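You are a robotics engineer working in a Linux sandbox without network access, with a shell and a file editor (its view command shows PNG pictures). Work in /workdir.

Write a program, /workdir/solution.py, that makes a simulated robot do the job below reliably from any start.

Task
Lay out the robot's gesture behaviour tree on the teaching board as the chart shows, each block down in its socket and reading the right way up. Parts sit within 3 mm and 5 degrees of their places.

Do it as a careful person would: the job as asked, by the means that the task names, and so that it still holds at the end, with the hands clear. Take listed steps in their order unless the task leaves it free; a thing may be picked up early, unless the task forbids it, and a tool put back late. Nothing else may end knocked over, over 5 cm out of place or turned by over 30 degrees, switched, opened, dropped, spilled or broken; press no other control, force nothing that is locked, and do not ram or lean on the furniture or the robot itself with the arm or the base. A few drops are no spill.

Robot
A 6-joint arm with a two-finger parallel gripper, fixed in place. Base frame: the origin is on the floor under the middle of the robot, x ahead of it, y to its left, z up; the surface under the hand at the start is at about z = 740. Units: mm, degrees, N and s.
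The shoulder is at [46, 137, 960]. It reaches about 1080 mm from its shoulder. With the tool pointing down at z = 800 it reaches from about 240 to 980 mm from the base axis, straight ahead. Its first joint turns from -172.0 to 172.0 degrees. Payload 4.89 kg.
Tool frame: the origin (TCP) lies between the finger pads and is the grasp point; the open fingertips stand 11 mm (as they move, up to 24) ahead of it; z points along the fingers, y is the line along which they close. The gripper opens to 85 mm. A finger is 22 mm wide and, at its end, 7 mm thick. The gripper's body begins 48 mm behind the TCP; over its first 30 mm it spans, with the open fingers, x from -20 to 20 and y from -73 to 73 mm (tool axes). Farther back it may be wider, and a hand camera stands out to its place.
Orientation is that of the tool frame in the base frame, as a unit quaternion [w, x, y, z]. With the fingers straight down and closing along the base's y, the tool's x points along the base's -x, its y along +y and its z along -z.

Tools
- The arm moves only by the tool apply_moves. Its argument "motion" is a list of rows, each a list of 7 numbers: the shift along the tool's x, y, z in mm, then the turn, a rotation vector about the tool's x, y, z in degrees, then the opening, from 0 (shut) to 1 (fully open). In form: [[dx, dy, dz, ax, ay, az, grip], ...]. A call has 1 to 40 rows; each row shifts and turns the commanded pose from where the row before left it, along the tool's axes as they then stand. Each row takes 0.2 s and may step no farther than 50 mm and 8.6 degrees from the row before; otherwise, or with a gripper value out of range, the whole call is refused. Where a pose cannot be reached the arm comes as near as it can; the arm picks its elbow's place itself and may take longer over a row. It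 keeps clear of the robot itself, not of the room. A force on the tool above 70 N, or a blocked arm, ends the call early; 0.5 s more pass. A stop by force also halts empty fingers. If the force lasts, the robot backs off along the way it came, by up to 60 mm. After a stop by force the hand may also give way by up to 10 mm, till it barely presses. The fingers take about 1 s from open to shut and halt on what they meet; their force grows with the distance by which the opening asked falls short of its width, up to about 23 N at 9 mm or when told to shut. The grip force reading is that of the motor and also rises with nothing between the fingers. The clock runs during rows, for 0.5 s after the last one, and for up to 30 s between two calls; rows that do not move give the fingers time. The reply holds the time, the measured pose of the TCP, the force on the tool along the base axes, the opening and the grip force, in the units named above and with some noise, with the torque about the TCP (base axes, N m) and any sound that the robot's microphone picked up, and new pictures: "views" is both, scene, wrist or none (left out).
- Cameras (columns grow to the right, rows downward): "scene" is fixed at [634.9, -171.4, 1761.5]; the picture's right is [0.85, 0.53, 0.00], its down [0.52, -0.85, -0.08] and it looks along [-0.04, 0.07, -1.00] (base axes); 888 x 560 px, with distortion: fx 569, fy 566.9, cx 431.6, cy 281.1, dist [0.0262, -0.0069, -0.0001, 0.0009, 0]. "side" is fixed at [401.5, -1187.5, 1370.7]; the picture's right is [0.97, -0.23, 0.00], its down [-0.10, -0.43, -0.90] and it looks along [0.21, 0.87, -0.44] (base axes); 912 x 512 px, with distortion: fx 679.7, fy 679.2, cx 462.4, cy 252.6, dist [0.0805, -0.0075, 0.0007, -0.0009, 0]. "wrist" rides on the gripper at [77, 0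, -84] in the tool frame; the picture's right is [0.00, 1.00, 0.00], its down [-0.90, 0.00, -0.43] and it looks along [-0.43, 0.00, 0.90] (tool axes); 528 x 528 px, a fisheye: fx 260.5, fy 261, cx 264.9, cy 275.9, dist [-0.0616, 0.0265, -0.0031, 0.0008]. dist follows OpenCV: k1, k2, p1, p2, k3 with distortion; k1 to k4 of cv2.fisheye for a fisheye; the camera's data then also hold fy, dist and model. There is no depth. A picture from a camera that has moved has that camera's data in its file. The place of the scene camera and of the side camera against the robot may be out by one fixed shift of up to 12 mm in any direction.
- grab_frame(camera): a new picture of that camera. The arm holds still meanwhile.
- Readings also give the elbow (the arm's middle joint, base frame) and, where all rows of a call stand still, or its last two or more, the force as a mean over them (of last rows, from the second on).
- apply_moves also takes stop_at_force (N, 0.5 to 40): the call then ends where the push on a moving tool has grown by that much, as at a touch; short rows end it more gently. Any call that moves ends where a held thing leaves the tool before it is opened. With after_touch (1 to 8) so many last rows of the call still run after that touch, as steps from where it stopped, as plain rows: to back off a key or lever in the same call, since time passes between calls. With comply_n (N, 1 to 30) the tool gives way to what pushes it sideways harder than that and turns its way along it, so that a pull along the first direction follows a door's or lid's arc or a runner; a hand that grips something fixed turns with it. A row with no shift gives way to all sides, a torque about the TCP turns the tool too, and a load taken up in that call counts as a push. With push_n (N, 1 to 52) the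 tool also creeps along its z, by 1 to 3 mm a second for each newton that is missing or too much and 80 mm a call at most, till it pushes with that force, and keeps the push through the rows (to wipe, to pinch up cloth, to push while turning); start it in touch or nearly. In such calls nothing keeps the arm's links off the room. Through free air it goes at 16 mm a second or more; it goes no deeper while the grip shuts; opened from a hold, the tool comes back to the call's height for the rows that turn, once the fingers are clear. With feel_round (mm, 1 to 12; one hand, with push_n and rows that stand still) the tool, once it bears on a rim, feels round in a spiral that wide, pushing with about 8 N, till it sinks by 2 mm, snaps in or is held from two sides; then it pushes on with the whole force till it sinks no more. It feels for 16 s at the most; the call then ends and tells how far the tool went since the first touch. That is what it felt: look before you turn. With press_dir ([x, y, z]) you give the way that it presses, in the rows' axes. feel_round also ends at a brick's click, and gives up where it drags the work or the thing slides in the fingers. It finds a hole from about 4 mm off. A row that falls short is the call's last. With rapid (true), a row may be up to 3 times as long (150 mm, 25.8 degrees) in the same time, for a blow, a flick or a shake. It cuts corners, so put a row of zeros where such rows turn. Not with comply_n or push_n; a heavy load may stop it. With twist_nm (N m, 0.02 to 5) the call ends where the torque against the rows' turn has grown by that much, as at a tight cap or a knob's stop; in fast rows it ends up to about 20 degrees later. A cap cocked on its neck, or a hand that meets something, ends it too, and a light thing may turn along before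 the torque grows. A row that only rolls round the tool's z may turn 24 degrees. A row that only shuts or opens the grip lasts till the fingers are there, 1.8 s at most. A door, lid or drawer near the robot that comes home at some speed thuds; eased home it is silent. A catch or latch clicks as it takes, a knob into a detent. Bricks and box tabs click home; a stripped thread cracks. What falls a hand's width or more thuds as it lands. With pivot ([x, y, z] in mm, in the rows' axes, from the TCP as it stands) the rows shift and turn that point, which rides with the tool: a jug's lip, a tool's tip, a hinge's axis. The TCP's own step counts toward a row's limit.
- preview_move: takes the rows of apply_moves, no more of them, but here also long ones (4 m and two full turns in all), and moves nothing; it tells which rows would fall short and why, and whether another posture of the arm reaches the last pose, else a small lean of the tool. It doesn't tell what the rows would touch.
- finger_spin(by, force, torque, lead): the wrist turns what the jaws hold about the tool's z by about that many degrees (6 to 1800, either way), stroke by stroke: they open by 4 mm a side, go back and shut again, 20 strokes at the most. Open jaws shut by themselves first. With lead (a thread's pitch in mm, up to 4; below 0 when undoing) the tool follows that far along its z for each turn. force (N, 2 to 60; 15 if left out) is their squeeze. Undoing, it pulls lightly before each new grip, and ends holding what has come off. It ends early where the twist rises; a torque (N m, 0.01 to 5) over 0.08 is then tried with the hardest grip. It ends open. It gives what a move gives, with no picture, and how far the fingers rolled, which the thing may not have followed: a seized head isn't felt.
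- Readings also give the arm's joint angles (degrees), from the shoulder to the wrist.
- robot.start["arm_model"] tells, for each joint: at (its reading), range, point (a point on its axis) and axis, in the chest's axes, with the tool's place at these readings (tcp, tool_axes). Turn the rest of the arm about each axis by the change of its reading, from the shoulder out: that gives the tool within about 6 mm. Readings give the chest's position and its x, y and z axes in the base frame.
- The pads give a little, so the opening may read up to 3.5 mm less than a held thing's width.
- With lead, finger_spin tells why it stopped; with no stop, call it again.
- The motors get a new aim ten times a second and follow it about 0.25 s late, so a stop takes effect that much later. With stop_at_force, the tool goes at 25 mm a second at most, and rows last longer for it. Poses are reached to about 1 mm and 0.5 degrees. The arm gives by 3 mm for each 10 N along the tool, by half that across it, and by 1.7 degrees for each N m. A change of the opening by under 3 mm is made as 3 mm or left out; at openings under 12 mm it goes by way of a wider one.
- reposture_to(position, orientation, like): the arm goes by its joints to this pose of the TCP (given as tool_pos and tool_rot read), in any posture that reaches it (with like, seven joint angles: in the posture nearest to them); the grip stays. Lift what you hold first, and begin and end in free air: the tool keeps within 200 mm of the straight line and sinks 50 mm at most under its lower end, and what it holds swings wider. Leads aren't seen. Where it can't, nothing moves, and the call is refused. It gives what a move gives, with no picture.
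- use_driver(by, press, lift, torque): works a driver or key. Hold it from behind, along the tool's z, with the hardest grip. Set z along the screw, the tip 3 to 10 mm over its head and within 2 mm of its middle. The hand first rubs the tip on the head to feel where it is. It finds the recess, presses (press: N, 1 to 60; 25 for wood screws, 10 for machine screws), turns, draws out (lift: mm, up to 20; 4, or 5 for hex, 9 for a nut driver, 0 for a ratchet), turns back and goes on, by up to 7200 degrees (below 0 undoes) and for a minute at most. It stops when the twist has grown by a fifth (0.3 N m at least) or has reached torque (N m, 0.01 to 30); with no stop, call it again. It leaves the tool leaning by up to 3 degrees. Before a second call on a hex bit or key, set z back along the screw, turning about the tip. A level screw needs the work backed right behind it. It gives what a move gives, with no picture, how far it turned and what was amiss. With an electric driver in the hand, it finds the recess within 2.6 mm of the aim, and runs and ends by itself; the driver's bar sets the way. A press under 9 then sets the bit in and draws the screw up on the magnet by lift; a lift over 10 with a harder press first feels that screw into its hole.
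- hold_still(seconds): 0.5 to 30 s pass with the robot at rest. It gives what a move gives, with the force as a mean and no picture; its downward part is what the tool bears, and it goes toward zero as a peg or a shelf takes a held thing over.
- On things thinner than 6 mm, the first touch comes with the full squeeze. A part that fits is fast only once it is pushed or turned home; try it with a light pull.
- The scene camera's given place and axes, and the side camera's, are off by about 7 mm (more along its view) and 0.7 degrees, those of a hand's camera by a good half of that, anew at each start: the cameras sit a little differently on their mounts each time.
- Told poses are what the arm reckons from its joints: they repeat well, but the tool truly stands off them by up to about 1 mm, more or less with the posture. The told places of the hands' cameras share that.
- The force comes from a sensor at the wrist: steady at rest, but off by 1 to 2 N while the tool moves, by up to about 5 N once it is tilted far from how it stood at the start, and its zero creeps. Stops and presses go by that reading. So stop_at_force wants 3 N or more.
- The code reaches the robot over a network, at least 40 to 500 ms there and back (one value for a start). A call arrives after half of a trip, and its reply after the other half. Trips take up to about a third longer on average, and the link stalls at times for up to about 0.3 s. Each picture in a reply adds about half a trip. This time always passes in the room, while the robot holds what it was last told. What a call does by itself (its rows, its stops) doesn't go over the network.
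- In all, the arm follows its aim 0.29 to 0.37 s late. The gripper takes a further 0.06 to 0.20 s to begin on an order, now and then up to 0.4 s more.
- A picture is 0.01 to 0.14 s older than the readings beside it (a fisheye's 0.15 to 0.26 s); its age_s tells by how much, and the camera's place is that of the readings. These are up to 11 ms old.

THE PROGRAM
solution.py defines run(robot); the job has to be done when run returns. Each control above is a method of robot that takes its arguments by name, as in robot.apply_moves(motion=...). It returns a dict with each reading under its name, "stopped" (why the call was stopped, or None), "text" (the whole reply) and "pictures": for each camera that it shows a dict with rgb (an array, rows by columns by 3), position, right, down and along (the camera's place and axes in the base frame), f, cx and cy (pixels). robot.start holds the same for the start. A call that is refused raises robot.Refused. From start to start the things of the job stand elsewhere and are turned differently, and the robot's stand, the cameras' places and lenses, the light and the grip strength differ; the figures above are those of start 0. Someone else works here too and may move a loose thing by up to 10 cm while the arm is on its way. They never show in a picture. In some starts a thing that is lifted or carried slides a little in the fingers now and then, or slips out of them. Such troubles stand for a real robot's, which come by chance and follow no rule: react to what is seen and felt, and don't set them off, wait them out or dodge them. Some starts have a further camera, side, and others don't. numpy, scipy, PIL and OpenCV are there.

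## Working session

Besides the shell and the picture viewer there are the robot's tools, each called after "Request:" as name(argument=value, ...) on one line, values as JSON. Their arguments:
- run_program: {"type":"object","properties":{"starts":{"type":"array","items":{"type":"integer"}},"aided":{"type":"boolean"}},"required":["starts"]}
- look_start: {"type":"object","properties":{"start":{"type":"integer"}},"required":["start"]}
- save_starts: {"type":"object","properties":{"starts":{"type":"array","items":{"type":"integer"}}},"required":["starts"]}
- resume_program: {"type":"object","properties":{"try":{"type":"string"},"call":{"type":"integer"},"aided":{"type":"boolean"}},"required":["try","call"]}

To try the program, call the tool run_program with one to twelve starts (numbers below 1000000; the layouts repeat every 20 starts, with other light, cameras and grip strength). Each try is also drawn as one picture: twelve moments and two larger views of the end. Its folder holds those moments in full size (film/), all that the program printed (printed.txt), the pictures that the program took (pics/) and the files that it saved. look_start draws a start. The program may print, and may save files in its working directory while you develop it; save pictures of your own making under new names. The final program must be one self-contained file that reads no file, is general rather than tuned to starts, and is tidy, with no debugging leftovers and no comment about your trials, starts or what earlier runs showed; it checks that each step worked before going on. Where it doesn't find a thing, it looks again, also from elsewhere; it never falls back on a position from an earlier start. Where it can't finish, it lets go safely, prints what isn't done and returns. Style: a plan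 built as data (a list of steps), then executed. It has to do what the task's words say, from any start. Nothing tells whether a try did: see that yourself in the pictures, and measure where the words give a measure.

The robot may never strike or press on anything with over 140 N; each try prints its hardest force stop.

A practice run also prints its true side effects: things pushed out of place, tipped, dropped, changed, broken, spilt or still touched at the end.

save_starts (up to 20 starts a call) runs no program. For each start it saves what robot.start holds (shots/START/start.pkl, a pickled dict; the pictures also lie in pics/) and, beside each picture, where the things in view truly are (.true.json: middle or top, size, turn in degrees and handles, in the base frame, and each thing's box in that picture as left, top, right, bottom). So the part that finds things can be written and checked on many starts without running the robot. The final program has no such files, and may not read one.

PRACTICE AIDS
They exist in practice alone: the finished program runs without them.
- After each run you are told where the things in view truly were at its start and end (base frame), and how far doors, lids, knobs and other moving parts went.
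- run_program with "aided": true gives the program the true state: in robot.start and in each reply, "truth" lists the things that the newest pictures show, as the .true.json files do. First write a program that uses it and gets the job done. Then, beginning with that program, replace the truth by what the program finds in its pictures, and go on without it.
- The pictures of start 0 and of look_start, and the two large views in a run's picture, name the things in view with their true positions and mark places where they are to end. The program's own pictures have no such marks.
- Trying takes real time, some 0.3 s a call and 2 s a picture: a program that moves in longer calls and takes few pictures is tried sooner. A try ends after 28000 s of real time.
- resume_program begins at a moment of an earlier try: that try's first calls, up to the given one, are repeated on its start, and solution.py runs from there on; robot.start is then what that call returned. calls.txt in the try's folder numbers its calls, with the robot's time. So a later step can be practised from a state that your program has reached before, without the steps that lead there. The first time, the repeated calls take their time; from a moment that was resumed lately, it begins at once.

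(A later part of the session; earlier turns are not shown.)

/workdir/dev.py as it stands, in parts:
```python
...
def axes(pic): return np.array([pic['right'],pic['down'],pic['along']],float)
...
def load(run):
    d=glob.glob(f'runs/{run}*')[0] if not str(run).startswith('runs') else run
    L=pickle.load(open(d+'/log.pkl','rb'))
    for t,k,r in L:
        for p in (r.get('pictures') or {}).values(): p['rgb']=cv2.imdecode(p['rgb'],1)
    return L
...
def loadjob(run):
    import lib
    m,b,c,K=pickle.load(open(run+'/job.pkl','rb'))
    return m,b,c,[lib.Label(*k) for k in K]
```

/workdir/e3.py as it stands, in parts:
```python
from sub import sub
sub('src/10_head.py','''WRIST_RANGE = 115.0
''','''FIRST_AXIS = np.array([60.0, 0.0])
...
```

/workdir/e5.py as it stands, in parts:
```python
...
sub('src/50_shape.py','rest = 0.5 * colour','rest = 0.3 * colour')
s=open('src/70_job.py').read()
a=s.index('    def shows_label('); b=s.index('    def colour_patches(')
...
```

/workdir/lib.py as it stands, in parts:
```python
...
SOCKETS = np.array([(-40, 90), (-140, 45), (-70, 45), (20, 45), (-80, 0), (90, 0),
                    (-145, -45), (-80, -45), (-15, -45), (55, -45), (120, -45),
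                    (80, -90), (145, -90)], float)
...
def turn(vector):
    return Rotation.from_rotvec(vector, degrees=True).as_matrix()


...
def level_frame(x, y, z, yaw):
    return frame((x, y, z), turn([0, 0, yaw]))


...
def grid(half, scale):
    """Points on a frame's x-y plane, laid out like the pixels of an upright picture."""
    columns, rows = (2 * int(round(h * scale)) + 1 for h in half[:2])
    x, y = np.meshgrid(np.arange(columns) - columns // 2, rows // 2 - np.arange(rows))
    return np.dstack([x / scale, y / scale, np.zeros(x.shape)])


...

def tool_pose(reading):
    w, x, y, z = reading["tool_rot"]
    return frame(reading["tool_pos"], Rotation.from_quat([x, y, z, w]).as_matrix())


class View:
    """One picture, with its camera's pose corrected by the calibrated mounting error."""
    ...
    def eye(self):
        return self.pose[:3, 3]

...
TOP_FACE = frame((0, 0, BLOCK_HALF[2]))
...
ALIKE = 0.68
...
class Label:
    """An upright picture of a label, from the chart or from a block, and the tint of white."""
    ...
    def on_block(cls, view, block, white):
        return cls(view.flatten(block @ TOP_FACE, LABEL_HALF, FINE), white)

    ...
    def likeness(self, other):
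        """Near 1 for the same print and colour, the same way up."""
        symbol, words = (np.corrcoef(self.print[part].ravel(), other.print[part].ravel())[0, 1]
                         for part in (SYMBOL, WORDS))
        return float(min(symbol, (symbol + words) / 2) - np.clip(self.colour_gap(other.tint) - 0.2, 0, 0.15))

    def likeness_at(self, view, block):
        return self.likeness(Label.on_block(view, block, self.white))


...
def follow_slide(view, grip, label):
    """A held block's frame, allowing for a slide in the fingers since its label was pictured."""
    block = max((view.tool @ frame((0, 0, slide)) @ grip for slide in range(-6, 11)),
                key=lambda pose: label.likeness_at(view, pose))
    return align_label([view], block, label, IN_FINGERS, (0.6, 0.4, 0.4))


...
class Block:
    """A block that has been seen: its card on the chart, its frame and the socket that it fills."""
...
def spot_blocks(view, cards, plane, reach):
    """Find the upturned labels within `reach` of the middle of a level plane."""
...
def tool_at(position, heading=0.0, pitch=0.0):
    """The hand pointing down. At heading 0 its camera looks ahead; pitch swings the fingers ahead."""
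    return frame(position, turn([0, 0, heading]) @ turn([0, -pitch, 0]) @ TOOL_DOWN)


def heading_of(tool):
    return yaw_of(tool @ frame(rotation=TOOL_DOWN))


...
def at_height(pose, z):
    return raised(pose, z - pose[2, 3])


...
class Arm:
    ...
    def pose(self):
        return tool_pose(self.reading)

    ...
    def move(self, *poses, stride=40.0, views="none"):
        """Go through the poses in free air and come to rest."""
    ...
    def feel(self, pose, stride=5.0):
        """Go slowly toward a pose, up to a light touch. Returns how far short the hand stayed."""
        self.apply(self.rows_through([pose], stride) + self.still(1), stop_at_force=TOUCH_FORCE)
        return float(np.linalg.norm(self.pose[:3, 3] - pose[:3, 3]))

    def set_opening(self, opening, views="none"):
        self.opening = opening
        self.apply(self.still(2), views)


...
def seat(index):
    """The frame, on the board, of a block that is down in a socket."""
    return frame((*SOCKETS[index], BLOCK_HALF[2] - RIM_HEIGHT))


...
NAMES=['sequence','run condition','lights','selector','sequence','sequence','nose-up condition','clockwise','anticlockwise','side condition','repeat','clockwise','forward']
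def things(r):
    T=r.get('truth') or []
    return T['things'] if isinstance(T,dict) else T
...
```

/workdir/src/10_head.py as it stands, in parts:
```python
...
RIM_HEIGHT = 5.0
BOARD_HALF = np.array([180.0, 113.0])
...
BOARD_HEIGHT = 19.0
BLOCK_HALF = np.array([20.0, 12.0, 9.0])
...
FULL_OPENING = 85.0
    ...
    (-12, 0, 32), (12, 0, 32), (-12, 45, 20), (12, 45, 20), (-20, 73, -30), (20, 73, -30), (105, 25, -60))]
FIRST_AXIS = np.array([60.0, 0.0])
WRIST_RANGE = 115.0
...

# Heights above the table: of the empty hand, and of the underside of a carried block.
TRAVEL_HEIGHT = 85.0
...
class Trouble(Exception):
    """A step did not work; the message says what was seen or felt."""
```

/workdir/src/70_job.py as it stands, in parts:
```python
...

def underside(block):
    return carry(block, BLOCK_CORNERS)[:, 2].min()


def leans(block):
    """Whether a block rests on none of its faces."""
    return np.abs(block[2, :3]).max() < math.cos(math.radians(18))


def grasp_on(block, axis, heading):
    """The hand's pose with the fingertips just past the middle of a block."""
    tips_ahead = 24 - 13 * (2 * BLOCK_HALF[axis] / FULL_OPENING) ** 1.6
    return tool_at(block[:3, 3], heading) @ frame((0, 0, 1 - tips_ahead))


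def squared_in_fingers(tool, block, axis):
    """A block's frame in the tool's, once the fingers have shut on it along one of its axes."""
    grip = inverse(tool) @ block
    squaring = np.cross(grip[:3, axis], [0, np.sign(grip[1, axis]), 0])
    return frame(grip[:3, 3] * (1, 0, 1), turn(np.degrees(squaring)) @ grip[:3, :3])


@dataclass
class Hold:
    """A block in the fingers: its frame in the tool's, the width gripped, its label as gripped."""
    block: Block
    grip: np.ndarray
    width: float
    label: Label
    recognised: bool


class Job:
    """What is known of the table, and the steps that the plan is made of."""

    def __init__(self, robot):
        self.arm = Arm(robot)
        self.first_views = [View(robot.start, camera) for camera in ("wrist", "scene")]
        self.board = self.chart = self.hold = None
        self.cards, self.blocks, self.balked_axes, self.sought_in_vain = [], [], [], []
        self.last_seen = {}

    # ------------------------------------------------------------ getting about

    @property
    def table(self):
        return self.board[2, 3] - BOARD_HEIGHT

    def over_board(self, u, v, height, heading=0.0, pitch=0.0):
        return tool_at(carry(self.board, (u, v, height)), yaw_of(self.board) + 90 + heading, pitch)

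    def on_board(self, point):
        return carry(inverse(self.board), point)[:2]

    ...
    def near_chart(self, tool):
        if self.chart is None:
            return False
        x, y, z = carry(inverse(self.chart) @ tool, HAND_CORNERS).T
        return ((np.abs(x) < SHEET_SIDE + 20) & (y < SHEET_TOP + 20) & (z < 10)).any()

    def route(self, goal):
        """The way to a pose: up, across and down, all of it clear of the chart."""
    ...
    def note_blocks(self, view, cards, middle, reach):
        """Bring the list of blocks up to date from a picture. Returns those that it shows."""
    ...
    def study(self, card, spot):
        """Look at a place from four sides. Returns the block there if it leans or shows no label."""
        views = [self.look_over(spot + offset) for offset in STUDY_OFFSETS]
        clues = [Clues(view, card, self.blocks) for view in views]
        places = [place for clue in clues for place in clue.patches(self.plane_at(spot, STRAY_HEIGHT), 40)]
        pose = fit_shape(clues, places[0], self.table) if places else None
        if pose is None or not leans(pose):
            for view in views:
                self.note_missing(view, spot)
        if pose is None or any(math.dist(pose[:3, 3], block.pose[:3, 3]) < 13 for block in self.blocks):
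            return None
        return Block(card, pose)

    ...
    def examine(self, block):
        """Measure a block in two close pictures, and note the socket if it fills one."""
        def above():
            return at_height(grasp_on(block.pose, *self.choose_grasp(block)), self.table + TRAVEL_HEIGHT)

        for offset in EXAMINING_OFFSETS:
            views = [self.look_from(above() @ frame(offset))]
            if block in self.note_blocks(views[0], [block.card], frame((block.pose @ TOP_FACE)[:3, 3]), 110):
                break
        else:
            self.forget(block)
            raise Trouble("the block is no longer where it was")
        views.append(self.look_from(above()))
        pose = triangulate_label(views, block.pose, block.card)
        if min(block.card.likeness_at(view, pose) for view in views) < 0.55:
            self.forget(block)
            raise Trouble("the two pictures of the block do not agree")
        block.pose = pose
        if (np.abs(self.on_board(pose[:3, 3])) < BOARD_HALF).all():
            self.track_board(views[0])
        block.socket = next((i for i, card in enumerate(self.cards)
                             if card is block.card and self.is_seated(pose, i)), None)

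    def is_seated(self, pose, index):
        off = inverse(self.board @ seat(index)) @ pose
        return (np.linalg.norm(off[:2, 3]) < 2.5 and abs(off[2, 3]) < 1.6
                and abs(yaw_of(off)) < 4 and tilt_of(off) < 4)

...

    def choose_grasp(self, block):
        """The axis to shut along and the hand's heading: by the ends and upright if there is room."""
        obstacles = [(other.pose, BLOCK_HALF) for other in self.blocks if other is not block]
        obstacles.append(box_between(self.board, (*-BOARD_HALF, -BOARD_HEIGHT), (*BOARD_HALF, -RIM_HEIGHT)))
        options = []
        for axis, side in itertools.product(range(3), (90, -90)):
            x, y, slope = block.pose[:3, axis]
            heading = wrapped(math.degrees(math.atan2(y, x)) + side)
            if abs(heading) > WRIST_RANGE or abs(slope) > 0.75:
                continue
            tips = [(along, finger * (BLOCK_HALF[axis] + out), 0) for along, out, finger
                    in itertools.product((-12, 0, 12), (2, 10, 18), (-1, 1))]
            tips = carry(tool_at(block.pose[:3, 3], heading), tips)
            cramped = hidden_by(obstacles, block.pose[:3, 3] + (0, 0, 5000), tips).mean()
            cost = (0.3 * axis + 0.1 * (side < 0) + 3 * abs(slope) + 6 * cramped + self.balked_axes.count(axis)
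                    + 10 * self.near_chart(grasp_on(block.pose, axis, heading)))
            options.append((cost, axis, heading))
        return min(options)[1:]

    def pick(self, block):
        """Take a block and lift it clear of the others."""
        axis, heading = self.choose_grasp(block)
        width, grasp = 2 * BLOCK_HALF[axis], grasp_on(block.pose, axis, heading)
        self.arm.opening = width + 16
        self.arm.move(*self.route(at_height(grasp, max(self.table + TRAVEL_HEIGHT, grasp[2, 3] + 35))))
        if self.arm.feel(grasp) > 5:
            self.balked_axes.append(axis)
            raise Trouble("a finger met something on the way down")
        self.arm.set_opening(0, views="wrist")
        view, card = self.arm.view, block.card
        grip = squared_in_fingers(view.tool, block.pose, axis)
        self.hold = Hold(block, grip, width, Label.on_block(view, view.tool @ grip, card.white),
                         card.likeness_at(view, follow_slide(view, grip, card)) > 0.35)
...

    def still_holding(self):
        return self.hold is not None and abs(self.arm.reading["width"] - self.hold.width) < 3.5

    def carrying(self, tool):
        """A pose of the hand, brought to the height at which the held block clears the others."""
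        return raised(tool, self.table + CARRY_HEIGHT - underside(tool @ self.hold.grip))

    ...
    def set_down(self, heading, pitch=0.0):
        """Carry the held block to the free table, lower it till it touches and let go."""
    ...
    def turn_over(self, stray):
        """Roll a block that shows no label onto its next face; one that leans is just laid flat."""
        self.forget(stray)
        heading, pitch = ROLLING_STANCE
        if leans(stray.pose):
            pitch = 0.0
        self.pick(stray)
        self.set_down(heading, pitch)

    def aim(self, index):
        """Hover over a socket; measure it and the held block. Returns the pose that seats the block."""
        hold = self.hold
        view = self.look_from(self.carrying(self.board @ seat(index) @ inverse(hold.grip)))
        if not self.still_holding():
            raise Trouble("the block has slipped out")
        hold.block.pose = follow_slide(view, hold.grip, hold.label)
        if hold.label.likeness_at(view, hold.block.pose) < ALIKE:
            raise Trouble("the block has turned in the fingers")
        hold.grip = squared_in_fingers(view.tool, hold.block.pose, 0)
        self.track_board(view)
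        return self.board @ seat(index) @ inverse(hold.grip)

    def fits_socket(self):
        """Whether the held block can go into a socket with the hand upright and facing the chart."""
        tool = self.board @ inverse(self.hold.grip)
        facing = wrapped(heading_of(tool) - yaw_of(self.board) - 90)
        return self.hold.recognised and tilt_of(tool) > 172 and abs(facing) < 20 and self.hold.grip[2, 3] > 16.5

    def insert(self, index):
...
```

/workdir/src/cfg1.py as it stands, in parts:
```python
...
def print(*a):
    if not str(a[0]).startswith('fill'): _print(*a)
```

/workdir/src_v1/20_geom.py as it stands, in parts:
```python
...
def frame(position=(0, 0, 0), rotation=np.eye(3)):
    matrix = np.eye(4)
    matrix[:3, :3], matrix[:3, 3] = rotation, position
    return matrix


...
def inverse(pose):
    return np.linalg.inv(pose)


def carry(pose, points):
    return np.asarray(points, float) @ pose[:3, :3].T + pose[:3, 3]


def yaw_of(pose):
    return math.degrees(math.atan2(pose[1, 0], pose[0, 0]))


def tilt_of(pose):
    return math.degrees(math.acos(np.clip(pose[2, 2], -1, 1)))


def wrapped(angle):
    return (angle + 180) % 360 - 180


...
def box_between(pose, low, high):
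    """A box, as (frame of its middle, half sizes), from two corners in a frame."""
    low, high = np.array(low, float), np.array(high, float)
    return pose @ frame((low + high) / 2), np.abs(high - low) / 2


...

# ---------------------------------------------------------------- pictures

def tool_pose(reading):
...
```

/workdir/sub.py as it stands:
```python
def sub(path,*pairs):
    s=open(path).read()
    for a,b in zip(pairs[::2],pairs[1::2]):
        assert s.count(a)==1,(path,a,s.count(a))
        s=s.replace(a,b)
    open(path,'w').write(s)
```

View /workdir/v/b.png

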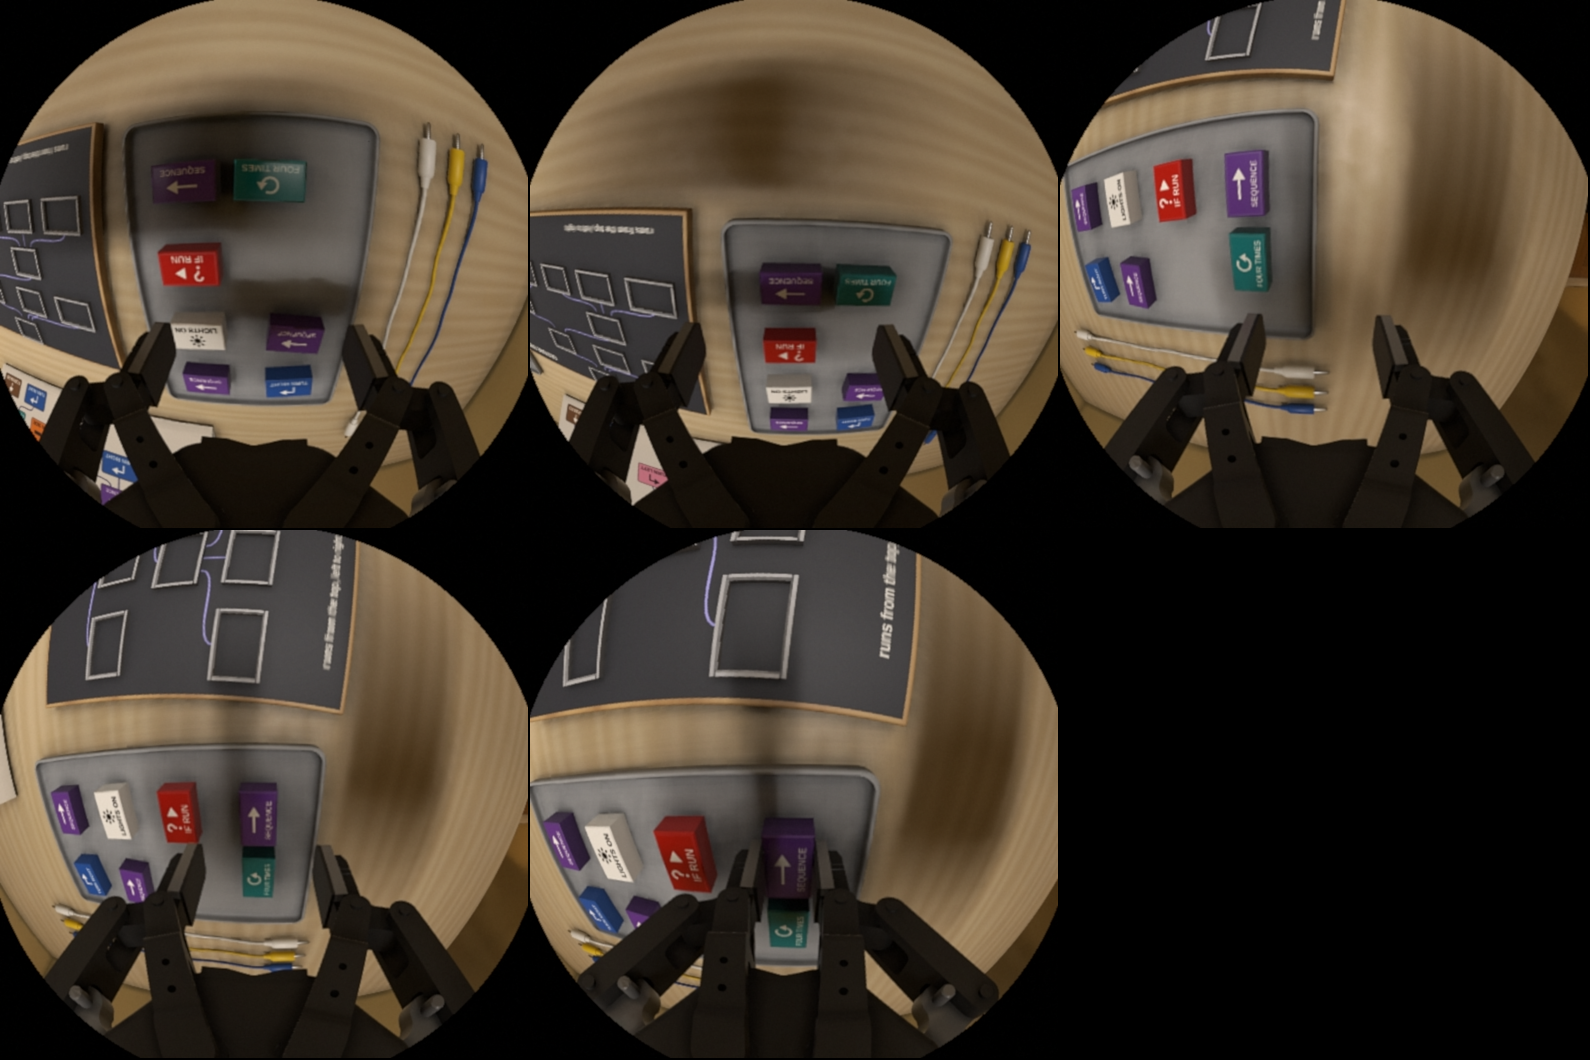

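View /workdir/v/a.png

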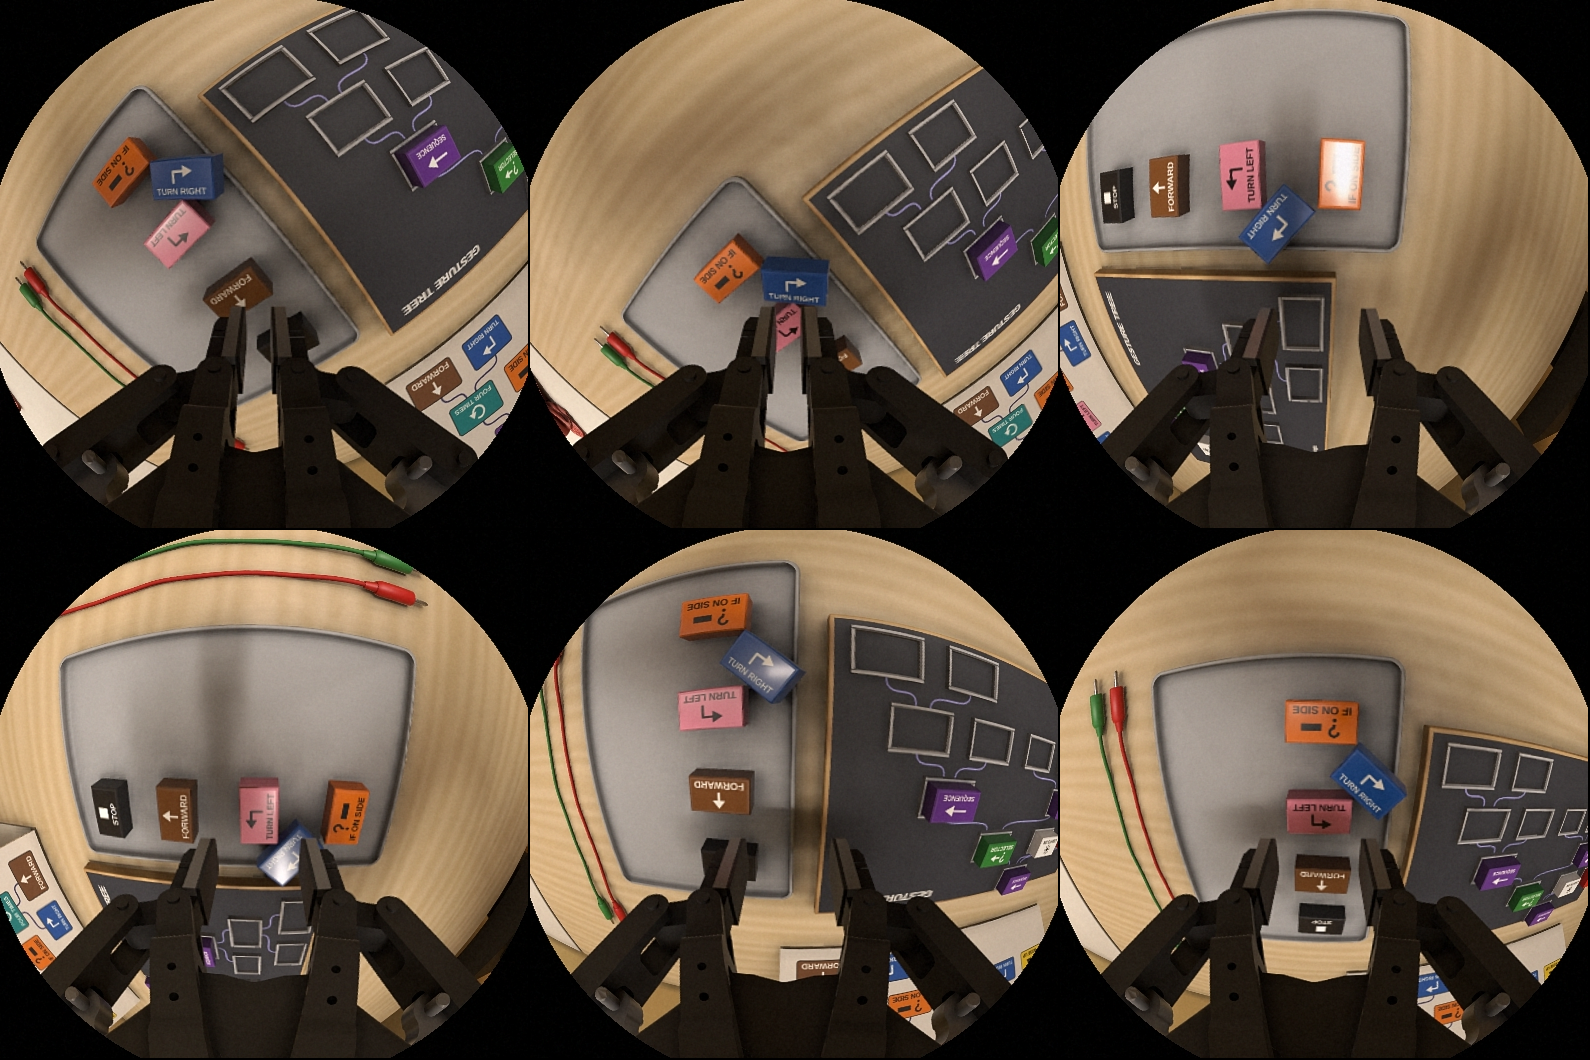

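```bash
cd /workdir && cp -r src src_v2 && python - <<'E'
from sub import sub
sub('src/20_geom.py',
'''# ---------------------------------------------------------------- pictures
''','''def clearance(boxes, points):
    """How far each point lies outside the nearest of the boxes; below 0 within one."""
    return np.min([(np.abs(carry(inverse(pose), points)) - half).max(-1) for pose, half in boxes], 0)


# ---------------------------------------------------------------- pictures
''')
sub('src/10_head.py',
'''FIRST_AXIS = ''','''FINGER_WIDTH, FINGER_THICKNESS = 22.0, 7.0
FIRST_AXIS = ''',
'''# Heights above the table: of the empty''','''# Grasps: the room left between each open finger and the block, and shifts off the block's middle.
GRASP_SLACKS = (8.0, 2.5)
GRASP_SHIFTS = (0, -7, 7, -13, 13, -20, 20)

# Heights above the table: of the empty''')
sub('src/70_job.py',
'''def grasp_on(block, axis, heading):
    """The hand's pose with the fingertips just past the middle of a block."""
    tips_ahead = 24 - 13 * (2 * BLOCK_HALF[axis] / FULL_OPENING) ** 1.6
    return tool_at(block[:3, 3], heading) @ frame((0, 0, 1 - tips_ahead))
''','''@dataclass
class Grasp:
    """A way to take a block from above, shutting along one of its axes."""
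    axis: int
    slack: float
    shift: float
    tool: np.ndarray
    opening: float
    swept: np.ndarray
    awkwardness: float

    def resemblance(self, other):
        return (self.axis == other.axis) * (1 + (self.shift == other.shift) * (1 + (self.slack == other.slack)))


def grasps_on(block):
    """Yield the grasps of a block. The least awkward is upright, by the ends and in the middle."""
    for axis, side, slack, shift in itertools.product(range(3), (1, -1), GRASP_SLACKS, GRASP_SHIFTS):
        x, y, slope = block[:3, axis]
        heading = wrapped(math.degrees(math.atan2(y, x)) + 90 * side)
        tips = tool_at(block[:3, 3], heading) @ frame((side * shift, 0, 1))
        length, breadth, _ = np.abs(tips[:3, :3].T @ block[:3, :3]) @ BLOCK_HALF
        if abs(heading) > WRIST_RANGE or abs(slope) > 0.75 or abs(shift) > length + 2:
            continue
        outward = breadth + np.linspace(2, slack + FINGER_THICKNESS, 3)
        swept = itertools.product(np.linspace(-0.5, 0.5, 5) * FINGER_WIDTH, [*outward, *-outward], (0, -7, -15, -23))
        tips_ahead = 24 - 13 * (2 * BLOCK_HALF[axis] / FULL_OPENING) ** 1.6
        awkwardness = 0.3 * axis + 0.1 * (side < 0) + 3 * abs(slope) + 0.8 / slack + 0.15 * abs(shift) ** 0.5
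        yield Grasp(axis, slack, shift, tips @ frame((0, 0, -tips_ahead)), 2 * (breadth + slack),
                    carry(tips, list(swept)), awkwardness)
''',
'''    recognised: bool

''','''    recognised: bool

    @property
    def centred(self):
        return abs(self.grip[0, 3]) < 4

''',
'self.cards, self.blocks, self.balked_axes, self.sought_in_vain','self.cards, self.blocks, self.balked, self.sought_in_vain',
'''        """Measure a block in two close pictures, and note the socket if it fills one."""
        def above():
            return at_height(grasp_on(block.pose, *self.choose_grasp(block)), self.table + TRAVEL_HEIGHT)
''','''        """Measure a block in two close pictures. Note the socket that it fills, or else its neighbours."""
        def above():
            heading = heading_of(self.choose_grasp(block).tool)
            return at_height(tool_at(block.pose[:3, 3], heading), self.table + TRAVEL_HEIGHT)
''',
'''                             if card is block.card and self.is_seated(pose, i)), None)
''','''                             if card is block.card and self.is_seated(pose, i)), None)
        if block.socket is None:
            others = [card for card in dict.fromkeys(self.cards) if card is not block.card]
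            self.note_blocks(views[0], others, frame((pose @ TOP_FACE)[:3, 3]), 70)
        self.blocks = [other for other in self.blocks if other is block or not overlap(pose, other.pose)]
''',
'''any(math.dist(pose[:3, 3], block.pose[:3, 3]) < 13 for block in self.blocks)''','''any(overlap(pose, block.pose) for block in self.blocks)''',
'''def underside(block):''','''def overlap(a, b):
    """Whether two frames lie too close to be those of two blocks."""
    return math.dist(a[:3, 3], b[:3, 3]) < 13


def underside(block):''',
'''        if leans(stray.pose):
            pitch = 0.0
        self.pick(stray)
        self.set_down(heading, pitch)
''','''        rests_flat = not leans(stray.pose)
        self.pick(stray)
        self.set_down(heading, pitch if rests_flat and self.hold.centred else 0.0)
''',
'''        tool = self.board @ inverse(self.hold.grip)
        facing = wrapped(heading_of(tool) - yaw_of(self.board) - 90)
        return self.hold.recognised and tilt_of(tool) > 172 and abs(facing) < 20 and self.hold.grip[2, 3] > 16.5
''','''        hold = self.hold
        tool = self.board @ inverse(hold.grip)
        upright = tilt_of(tool) > 172 and abs(wrapped(heading_of(tool) - yaw_of(self.board) - 90)) < 20
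        return upright and hold.recognised and hold.centred and hold.grip[2, 3] > 16.5
''')
s=open('src/70_job.py').read()
a=s.index('    def choose_grasp'); b=s.index('    def still_holding')
s=s[:a]+'''    def choose_grasp(self, block):
        """The least awkward grasp that has room for the fingers and is unlike those that failed."""
        obstacles = [(other.pose, BLOCK_HALF) for other in self.blocks if other is not block]
        obstacles.append(box_between(self.board, (*-BOARD_HALF, -BOARD_HEIGHT), (*BOARD_HALF, -RIM_HEIGHT)))

        def cost(grasp):
            cramped = np.maximum(0, 3.5 - clearance(obstacles, grasp.swept))
            return (grasp.awkwardness + 0.6 * cramped.max() + 2 * cramped.mean()
                    + 0.6 * sum(map(grasp.resemblance, self.balked)) + 10 * self.near_chart(grasp.tool))

        return min(grasps_on(block.pose), key=cost)

    def pick(self, block):
        """Take a block and lift it clear of the others."""
        grasp = self.choose_grasp(block)
        self.balked.append(grasp)
        self.arm.opening = grasp.opening
        z = max(self.table + TRAVEL_HEIGHT, grasp.tool[2, 3] + 35)
        self.arm.move(*self.route(at_height(grasp.tool, z)))
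        if self.arm.feel(grasp.tool) > 5:
            raise Trouble("a finger met something on the way down")
        self.arm.set_opening(0, views="wrist")
        view, card, width = self.arm.view, block.card, 2 * BLOCK_HALF[grasp.axis]
        grip = squared_in_fingers(view.tool, block.pose, grasp.axis)
        self.hold = Hold(block, grip, width, Label.on_block(view, view.tool @ grip, card.white),
                         card.likeness_at(view, follow_slide(view, grip, card)) > 0.35)
        if not self.still_holding():
            raise Trouble(f"the fingers shut to {self.arm.reading['width']:.0f} mm, not {width:.0f}")
        self.balked = []
        self.arm.move(self.carrying(self.arm.pose), stride=20)

'''+s[b:]
open('src/70_job.py','w').write(s)
E
./mk.sh; grep -E "DROP" runs/012_start*/txt.txt | sed -e 's/array//g' -e 's/  */ /g' | cut -c1-150 | head -60; grep -c "finger met" runs/012_start*/txt.txt
```

```text
runs/012_start28/txt.txt:27 fill0/insert0/aim0 | DROP [(([-107., 74., 5.]), 0, -135.0)]
runs/012_start28/txt.txt:57 fill1/insert1/aim1 | DROP [(([-134., 98., 8.]), 90, -128.0)]
runs/012_start28/txt.txt:159 fill2/insert2/aim2 | DROP [(([-264., 108., -2.]), 90, 30.0)]
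runs/012_start28/txt.txt:252 fill3/insert3/aim3 | DROP [(([214., -40., -1.]), 28, -179.0)]
runs/012_start28/txt.txt:310 fill4/insert4/aim4 | DROP [(([-264., -18., -5.]), 0, -126.0)]
runs/012_start28/txt.txt:339 fill5/insert5/aim5 | DROP [(([-201., 36., -6.]), 90, -140.0)]
runs/012_start28/txt.txt:386 fill6/insert6/aim6 | DROP [(([ 85., -43., 10.]), 0, -101.0)]
runs/012_start28/txt.txt:426 fill7/insert7/aim7 | DROP [(([115., -22., 11.]), 70, -80.0)]
runs/012_start28/txt.txt:485 fill8/insert8/aim8 | DROP [(([147., -17., 8.]), 9, -8.0)]
runs/012_start28/txt.txt:515 fill9/insert9/aim9 | DROP [(([164., -58., 5.]), 0, -92.0)]
runs/012_start28/txt.txt:543 fill10/insert10/aim10 | DROP [(([ 57., -21., 14.]), 40, -103.0)]
runs/012_start28/txt.txt:605 fill11/insert11/aim11 | DROP [(([-32., -12., 5.]), 0, -93.0)]
runs/012_start28/txt.txt:670 fill12/insert12/aim12 | DROP [(([ 72., -150., -9.]), 0, -80.0)]
runs/012_start29/txt.txt:45 fill0/insert0/aim0 | DROP [(([ 4., -153., -9.]), 0, -49.0)]
runs/012_start29/txt.txt:73 fill1/insert1/aim1 | DROP [(([-236., 2., 6.]), 90, -92.0)]
runs/012_start29/txt.txt:134 fill2/insert2/aim2 | DROP [(([-105., 40., 7.]), 14, 180.0)]
runs/012_start29/txt.txt:187 fill3/insert3/aim3 | DROP [(([289., 27., 3.]), 150, -142.0)]
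runs/012_start29/txt.txt:258 fill4/insert4/aim4 | DROP [(([-156., 1., 5.]), 0, -78.0)]
runs/012_start29/txt.txt:288 fill5/insert5/aim5 | DROP [(([-133., 3., 8.]), 90, -73.0)]
runs/012_start29/txt.txt:366 fill6/insert6/aim6 | DROP [(([186., 51., 3.]), 151, 123.0)]
runs/012_start29/txt.txt:473 fill8/insert8/aim8 | DROP [(([193., -3., -4.]), 46, 1.0)]
runs/012_start29/txt.txt:525 fill9/insert9/aim9 | DROP [(([111., -46., 13.]), 90, -57.0)]
runs/012_start29/txt.txt:570 fill10/insert10/aim10 | DROP [(([-139., -55., 23.]), 0, -92.0)]
runs/012_start29/txt.txt:598 fill11/insert11/aim11 | DROP [(([ -5., -47., 23.]), 0, -89.0)]
runs/012_start29/txt.txt:626 fill12/insert12/aim12 | DROP [(([200., -41., -6.]), 90, 12.0)]
runs/012_start30/txt.txt:29 fill0/insert0/aim0 | DROP [(([-71., 55., 10.]), 14, -121.0)]
runs/012_start30/txt.txt:69 fill1/insert1/aim1 | DROP [(([-255., -33., -5.]), 0, -99.0)]
runs/012_start30/txt.txt:99 fill2/insert2/aim2 | DROP [(([-275., 8., -5.]), 0, -73.0)]
runs/012_start30/txt.txt:127 fill3/insert3/aim3 | DROP [(([171., -45., 5.]), 0, -104.0)]
runs/012_start30/txt.txt:157 fill4/insert4/aim4 | DROP [(([-209., -47., 2.]), 90, 179.0)]
runs/012_start30/txt.txt:235 fill5/insert5/aim5 | DROP [(([20., -7., 5.]), 0, -118.0)]
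runs/012_start30/txt.txt:263 fill6/insert6/aim6 | DROP [(([ 61., -46., 8.]), 8, -92.0)]
runs/012_start30/txt.txt:306 fill7/insert7/aim7 | DROP [(([217., -77., 0.]), 13, 48.0), (([-349., 61., -5.]), 0, -86.0)]
runs/012_start30/txt.txt:393 fill8/insert8/aim8 | DROP [(([ -8., -103., 5.]), 0, -87.0)]
runs/012_start30/txt.txt:423 fill9/insert9/aim9 | DROP [(([ 207., -100., 1.]), 17, -142.0)]
runs/012_start30/txt.txt:494 fill10/insert10/aim10 | DROP [(([-141., -45., 23.]), 0, -91.0)]
runs/012_start30/txt.txt:578 fill11/insert11/aim11 | DROP [(([ 45., -137., -9.]), 0, -78.0), (([-350., 62., -5.]), 0, -86.0)]
runs/012_start30/txt.txt:606 fill12/insert12/aim12 | DROP [(([235., -12., -5.]), 0, -92.0)]
runs/012_start31/txt.txt:25 fill0/insert0/aim0 | DROP [(([-107., 46., 9.]), 0, -89.0)]
runs/012_start31/txt.txt:55 fill1/insert1/aim1 | DROP [(([-253., -7., -6.]), 0, -133.0)]
runs/012_start31/txt.txt:99 fill2/insert2/aim2 | DROP [(([-266., 57., -6.]), 0, -166.0)]
runs/012_start31/txt.txt:139 fill3/insert3/aim3 | DROP [(([202., -8., -2.]), 153, 92.0)]
runs/012_start31/txt.txt:210 fill4/insert4/aim4 | DROP [(([-132., 2., 4.]), 0, -79.0)]
runs/012_start31/txt.txt:239 fill5/insert5/aim5 | DROP [(([-173., 16., 4.]), 0, -129.0)]
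runs/012_start31/txt.txt:269 fill6/insert6/aim6 | DROP [(([-29., -36., 9.]), 0, -89.0)]
runs/012_start31/txt.txt:297 fill7/insert7/aim7 | DROP [(([ 68., -22., 10.]), 69, -95.0)]
runs/012_start31/txt.txt:356 fill8/insert8/aim8 | DROP [(([ 34., -13., 6.]), 15, -48.0)]
runs/012_start31/txt.txt:417 fill9/insert9/aim9 | DROP [(([249., -72., -6.]), 0, -83.0)]
runs/012_start31/txt.txt:447 fill10/insert10/aim10 | DROP [(([ 86., -168., -10.]), 0, -59.0)]
runs/012_start31/txt.txt:477 fill11/insert11/aim11 | DROP [(([138., -90., 10.]), 91, 81.0)]
runs/012_start31/txt.txt:558 fill12/insert12/aim12 | DROP [(([192., -2., -1.]), 149, 90.0)]
runs/012_start28/txt.txt:30
runs/012_start29/txt.txt:5
runs/012_start30/txt.txt:24
runs/012_start31/txt.txt:0
```

```bash
cd /workdir && cat > t35.py <<'E'
from lib import *
import time,collections
np.set_printoptions(suppress=True,precision=1)
class J(Job):
    def __init__(s): s.board=level_frame(650,-100,759,-90); s.chart=None; s.balked=[]; s.blocks=[]
j=J(); rng=np.random.default_rng(0)
def show(pose,k):
    j.blocks=[Block(None,j.board@seat(i),i) for i in range(k)]
    b=Block(None,j.board@pose)
    obstacles=[(o.pose,BLOCK_HALF) for o in j.blocks]
    g=j.choose_grasp(b)
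    return g,clearance(obstacles,g.swept).min() if k else 99
t=time.time()
g,c=show(level_frame(-32,-12,4,-3),11); print(g.axis,g.slack,g.shift,c,time.time()-t)
for i in range(4):
    j.balked.append(g); g,c=show(level_frame(-32,-12,4,-3),11); print(' retry',g.axis,g.slack,g.shift,c)
j.balked=[]
surf=grid((20,12),0.5).reshape(-1,3)
res=[]
while len(res)<600:
    k=rng.integers(1,13)
    mode=rng.choice(3,p=(.6,.35,.05))
    R=[np.eye(3),turn([90,0,0]),turn([0,90,0])][mode]
    p=level_frame(*(SOCKETS[k]*rng.uniform(0,1)*0+rng.uniform(-1,1,2)*(170,100)),[4,7,15][mode],rng.uniform(-180,180))@frame(rotation=R)
    pts=carry(p,BLOCK_HALF*np.array(list(itertools.product(np.linspace(-1,1,7),repeat=3))))
    if clearance([(seat(i),BLOCK_HALF) for i in range(k)],pts).min()<0: continue
    g,c=show(p,k); res.append((c,g.axis,g.slack,g.shift,k))
res=np.array(res)
print([(t,(res[:,0]<t).mean()) for t in (-1,0,1,2,3)])
print(collections.Counter(map(tuple,np.abs(res[:,1:4]))))
E
python t35.py
```

```text
1 8.0 -13 0.410329888068631 0.011523246765136719
 retry 0 2.5 0 -1.4595712752599361
 retry 1 2.5 -7 -0.6798788221950645
 retry 0 2.5 7 -1.250227450288154
 retry 1 2.5 0 -1.0462305158956724
[(-1, np.float64(0.0016666666666666668)), (0, np.float64(0.0033333333333333335)), (1, np.float64(0.0033333333333333335)), (2, np.float64(0.006666666666666667)), (3, np.float64(0.015))]
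Counter({(np.float64(0.0), np.float64(8.0), np.float64(0.0)): 480, (np.float64(1.0), np.float64(8.0), np.float64(0.0)): 45, (np.float64(0.0), np.float64(2.5), np.float64(0.0)): 22, (np.float64(2.0), np.float64(8.0), np.float64(0.0)): 13, (np.float64(0.0), np.float64(8.0), np.float64(7.0)): 12, (np.float64(1.0), np.float64(2.5), np.float64(0.0)): 7, (np.float64(1.0), np.float64(8.0), np.float64(7.0)): 6, (np.float64(2.0), np.float64(8.0), np.float64(20.0)): 4, (np.float64(2.0), np.float64(2.5), np.float64(0.0)): 3, (np.float64(0.0), np.float64(2.5), np.float64(13.0)): 2, (np.float64(0.0), np.float64(8.0), np.float64(13.0)): 2, (np.float64(0.0), np.float64(2.5), np.float64(7.0)): 1, (np.float64(1.0), np.float64(2.5), np.float64(20.0)): 1, (np.float64(2.0), np.float64(8.0), np.float64(7.0)): 1, (np.float64(2.0), np.float64(2.5), np.float64(13.0)): 1})
```

```bash
cd /workdir && python - <<'E'
from sub import sub
sub('src/10_head.py','GRASP_SHIFTS = (0, -7, 7, -13, 13, -20, 20)','GRASP_SHIFTS = range(-21, 22, 3)')
sub('src/70_job.py','''        return (self.axis == other.axis) * (1 + (self.shift == other.shift) * (1 + (self.slack == other.slack)))
''','''        """From 0 for grasps along different axes to 3 for the same grasp."""
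        if self.axis != other.axis:
            return 0
        return 1 + max(0, 1 - abs(self.shift - other.shift) / 12) * (1 + (self.slack == other.slack))
''')
E
./mk.sh; python t35.py | cut -c1-300
cat > t36.py <<'E'
from lib import *
from dev import *
import sys,time
# replay: neighbours noted at each first examine view of loose blocks; compare with the truth
for run in sys.argv[1:]:
    L=load(run); mount,board,chart,K=loadjob(run)
    cards=list({id(c):c for c in [next(f for f in K if f.likeness(c)>ALIKE) for c in K]}.values())
    errs=[];n=0;t0=time.time();miss=0
    for i in range(len(L)-2):
        if L[i][0].endswith('examine') and L[i+1][0].endswith('examine') and L[i+2][0].endswith('pick'):
            v=View(L[i][2],mount=mount); T=[t for t in things(L[i][2]) if t['name'].endswith('block')]
            p=np.array(L[i+1][2]['tool_pos']); me=min(T,key=lambda t:np.linalg.norm((t['centre']-p)[:2]))
            mine=next(f for f in K if f.likeness(K[NAMES.index(me['name'][:-6])])>ALIKE)
            B=spot_blocks(v,[c for c in cards if c is not mine],frame(np.array(me['centre'])+(0,0,9)),70); n+=1
            for b in B:
                t=min(T,key=lambda t:np.linalg.norm(t['centre']-b.pose[:3,3]))
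                e=b.pose[:3,3]-t['centre']; errs.append(e)
                if NAMES[K.index(b.card)]!=t['name'][:-6] or np.abs(e).max()>4 or abs(wrapped(yaw_of(b.pose)-t['yaw']))>5: print(run,i,NAMES[K.index(b.card)],t['name'],e,t['tilt'],round(wrapped(yaw_of(b.pose)-t['yaw'])))
            for t in T:
                if t['name']!=me['name'] and t['tilt']<10 and math.dist(t['centre'],me['centre'])<62 and not any(math.dist(t['centre'],b.pose[:3,3])<10 for b in B): miss+=1
    print(run,n,len(errs),'missed',miss,np.abs(errs).mean(0),np.abs(errs).max(0),(time.time()-t0)/n)
E
python t36.py runs/008_start1[5689] runs/008_start2[0-3] runs/012_start29
```

```text
1 2.5 -15 0.9104090371577769 0.02597641944885254
 retry 0 2.5 0 -1.4595712752599361
 retry 1 8.0 -15 0.622561277821589
 retry 1 2.5 0 -1.0462305158956724
 retry 0 2.5 6 -1.1978914940452121
[(-1, np.float64(0.0016666666666666668)), (0, np.float64(0.0016666666666666668)), (1, np.float64(0.0033333333333333335)), (2, np.float64(0.005)), (3, np.float64(0.011666666666666667))]
Counter({(np.float64(0.0), np.float64(8.0), np.float64(0.0)): 480, (np.float64(1.0), np.float64(8.0), np.float64(0.0)): 46, (np.float64(0.0), np.float64(2.5), np.float64(0.0)): 19, (np.float64(2.0), np.float64(8.0), np.float64(0.0)): 11, (np.float64(0.0), np.float64(8.0), np.float64(3.0)): 8, (np.fl
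runs/008_start15 13 13 missed 1 [0.54 0.29 0.52] [1.23 0.81 0.97] 0.45190967046297514
runs/008_start16 13 13 missed 1 [0.45 0.4  0.79] [1.1  0.72 1.46] 0.43552583914536697
runs/008_start18 15 10 missed 1 [0.42 0.59 0.58] [0.9  0.83 1.24] 0.4324694792429606
runs/008_start19 15 15 missed 1 [0.84 0.44 0.49] [1.77 1.19 1.19] 0.43083422978719077
runs/008_start20 13 9 missed 1 [0.46 0.65 0.43] [0.93 0.92 1.09] 0.4309399311359112
runs/008_start21 13 11 missed 1 [0.5  0.43 0.73] [0.91 0.91 2.15] 0.4640931532933162
runs/008_start22 13 10 missed 1 [0.7  0.8  1.15] [1.5  1.03 2.25] 0.4502132855928861
runs/008_start23 14 17 missed 1 [0.84 0.52 0.6 ] [1.61 1.55 2.17] 0.4743659666606358
runs/012_start29 32 21 missed 3 [0.79 0.56 0.7 ] [1.61 1.45 2.09] 0.45991815626621246
```

```bash
cd /workdir && awk 'length>104{print FILENAME":"FNR": "length": "$0}' src/[1-8][05]_*.py; python - <<'E'
import re,ast
s=open('final.py').read()
t=ast.parse(s)
names=set()
for n in ast.walk(t):
    if isinstance(n,(ast.FunctionDef,ast.ClassDef)): names.add(n.name)
for n in t.body:
    if isinstance(n,ast.Assign):
        for x in ast.walk(n.targets[0]):
            if isinstance(x,ast.Name): names.add(x.id)
for n in sorted(names):
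    if len(re.findall(r'\b'+n+r'\b',s))<2: print('unused',n)
E
python -m pyflakes final.py 2>&1 | head; wc -l final.py
```

```text
src/10_head.py:48: 107:     (-12, 0, 32), (12, 0, 32), (-12, 45, 20), (12, 45, 20), (-20, 73, -30), (20, 73, -30), (105, 25, -60))]
src/45_label.py:50: 109:         return float(min(symbol, (symbol + words) / 2) - np.clip(self.colour_gap(other.tint) - 0.2, 0, 0.15))
src/45_label.py:136: 110:     prints = [np.pad(stress * print_of(card.rgb, FINE, 1.0)[1::2, ::2], ((10, 10), (2, 2))) for card in cards]
src/45_label.py:156: 109:         pose = max((align_label([view], guess @ inverse(TOP_FACE), cards[kind], LEVEL_ANY_HEIGHT, (1.4, 0.8))
src/50_shape.py:40: 111:         alike = [(other.pose, 1.1 * BLOCK_HALF) for other in others if card.colour_gap(other.card.tint) < 0.35]
src/50_shape.py:51: 109:         flat = np.where(self.view.sees(spots), self.view.at_pixels(self.view.project(spots), self.votes), -1)
src/50_shape.py:62: 116:         normals = np.array([side * np.eye(3)[axis] for axis, side, _ in faces]) * BLOCK_HALF.prod() / BLOCK_HALF / 4
src/50_shape.py:64: 110:         areas = np.maximum(0, (normals @ rotations.transpose(0, 2, 1) * unit(self.view.eye - points)).sum(-1))
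src/50_shape.py:69: 114:         edges = list(itertools.product(range(3), itertools.product((-1, 1), repeat=2), np.linspace(-0.7, 0.7, 4)))
src/50_shape.py:70: 108:         points = BLOCK_HALF * [np.insert(np.array(sides, float), axis, step) for axis, sides, step in edges]
src/50_shape.py:77: 105:         across = (self.view.at_pixels(start, self.slopes) * np.stack([y * y, -x * y, x * x], -1)).sum(-1)
src/50_shape.py:88: 118:         return sum(clue.inside(middles, rotations)[0] + 6 * clue.along_edges(middles, rotations)[0] for clue in clues)
src/60_arm.py:72: 113:                     motion=rows[first:first + 40], views=views if first + 40 >= len(rows) else "none", **options)
src/70_job.py:60: 117:         swept = itertools.product(np.linspace(-0.5, 0.5, 5) * FINGER_WIDTH, [*outward, *-outward], (0, -7, -15, -23))
src/70_job.py:62: 109:         awkwardness = 0.3 * axis + 0.1 * (side < 0) + 3 * abs(slope) + 0.8 / slack + 0.15 * abs(shift) ** 0.5
src/70_job.py:126: 108:         while any(self.near_chart(tool_at((x, y, z), heading)) for x, y, heading in np.linspace(*ends, 20)):
src/70_job.py:236: 107:         places = [place for clue in clues for place in clue.patches(self.plane_at(spot, STRAY_HEIGHT), 40)]
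src/70_job.py:250: 110:         return [patch for patch in patches if math.dist(patch, self.last_seen.get(card, patch)) < STRAY_RANGE]
src/70_job.py:269: 106:         """Look round for the missing blocks with this card. Returns one that has to be turned, if any."""
src/70_job.py:283: 107:         """Measure a block in two close pictures. Note the socket that it fills, or else its neighbours."""
src/70_job.py:290: 109:             if block in self.note_blocks(views[0], [block.card], frame((block.pose @ TOP_FACE)[:3, 3]), 110):
src/70_job.py:308: 105:         self.blocks = [other for other in self.blocks if other is block or not overlap(pose, other.pose)]
src/70_job.py:320: 108:         obstacles.append(box_between(self.board, (*-BOARD_HALF, -BOARD_HEIGHT), (*BOARD_HALF, -RIM_HEIGHT)))
src/80_plan.py:45: 113:     print(f"Not done: sockets {unfilled} lack their blocks." if unfilled else "All blocks are in their sockets.")
unused run
python3.13: No module named pyflakes
1325 final.py
```

```bash
cd /workdir && awk 'length>100 && length<=104{print FILENAME":"FNR": "length": "$0}' src/[1-8][05]_*.py
```

```text
src/20_geom.py:74: 101:     return np.min([(np.abs(carry(inverse(pose), points)) - half).max(-1) for pose, half in boxes], 0)
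src/30_board.py:22: 101:     clear = (((points - carry(inverse(board), view.eye)) * outward).sum(-1) > 0) | (points[:, 2] < 0)
src/40_chart.py:40: 104:         step = solve(lambda s: np.concatenate([0.01 * s] + [e.misfit(chart @ nudge(s)) for e in edges]),
src/45_label.py:60: 103:         card = chart @ frame(CHART_ZOOM * np.append(socket, 0)) @ np.diag([CARD_ZOOM, CARD_ZOOM, 1, 1])
src/45_label.py:94: 101:                 shown = print_of(view.flatten(first @ nudge(step), LABEL_HALF, FINE), FINE, softness)
src/50_shape.py:10: 103:     cells = [(red - blue) * 18 + 36, (2 * green - red - blue) * 12 + 36, (red + green + blue) * 3 - 16]
src/50_shape.py:46: 103:         self.slopes = blur(np.dstack([grey(right ** 2), grey(2 * right * down), grey(down ** 2)]), 0.7)
src/50_shape.py:65: 104:         return (areas * self.view.at_pixels(self.view.project(points), self.votes)).sum(1), areas.sum(1)
src/50_shape.py:68: 104:         """For many poses of a block: the length of its edges that show in the view, and that should."""
src/50_shape.py:73: 103:         lengths = along @ BLOCK_HALF / 2 * ((eye - points) * np.sign(points) * (1 - along) > 0).any(-1)
src/50_shape.py:103: 101:     return frame(found[0][0], found[1][0]) if vote / area > -0.05 and shown / length > 0.65 else None
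src/60_arm.py:4: 102:     """The hand pointing down. At heading 0 its camera looks ahead; pitch swings the fingers ahead."""
src/70_job.py:47: 101:         return 1 + max(0, 1 - abs(self.shift - other.shift) / 12) * (1 + (self.slack == other.slack))
src/70_job.py:52: 101:     for axis, side, slack, shift in itertools.product(range(3), (1, -1), GRASP_SLACKS, GRASP_SHIFTS):
src/70_job.py:144: 104:             likeness, board = max((spot_board(view, TABLE_Z) for view in group), key=lambda hit: hit[0])
src/70_job.py:163: 104:         board, share = fit_board(view, self.board, (6, 3, 2), boxes, trust=np.array([0.3, 0.3, 3, 0.5]))
src/70_job.py:197: 103:         self.cards = [next(first for first in cards if first.likeness(card) > ALIKE) for card in cards]
src/70_job.py:206: 103:                     and gap_in_view(view, block.pose, seen.pose) < (16 if block.socket is None else 5)]
src/70_job.py:207: 103:             block = min(same, key=lambda block: gap_in_view(view, block.pose, seen.pose), default=seen)
src/70_job.py:233: 101:         """Look at a place from four sides. Returns the block there if it leans or shows no label."""
src/70_job.py:246: 101:         """Places near where a block with this card went astray, at which a view shows its colour."""
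src/70_job.py:249: 103:         patches = [self.on_board(place) for place in places if not hidden_by([sheet], view.eye, place)]
src/70_job.py:253: 102:         """Yield places worth studying for a missing block, noting the labels that show on the way."""
src/70_job.py:325: 104:                     + 0.6 * sum(map(grasp.resemblance, self.balked)) + 10 * self.near_chart(grasp.tool))
src/70_job.py:344: 101:             raise Trouble(f"the fingers shut to {self.arm.reading['width']:.0f} mm, not {width:.0f}")
src/70_job.py:371: 101:         upright, tool = (self.carrying(tool_at(spot[:3, 3], heading, angle)) for angle in (0, pitch))
src/70_job.py:392: 104:         """Hover over a socket; measure it and the held block. Returns the pose that seats the block."""
src/70_job.py:405: 101:         """Whether the held block can go into a socket with the hand upright and facing the chart."""
src/70_job.py:408: 103:         upright = tilt_of(tool) > 172 and abs(wrapped(heading_of(tool) - yaw_of(self.board) - 90)) < 20
src/70_job.py:482: 101:                 if block.card.likeness_at(view, pose) > ALIKE and self.is_seated(pose, block.socket):
```

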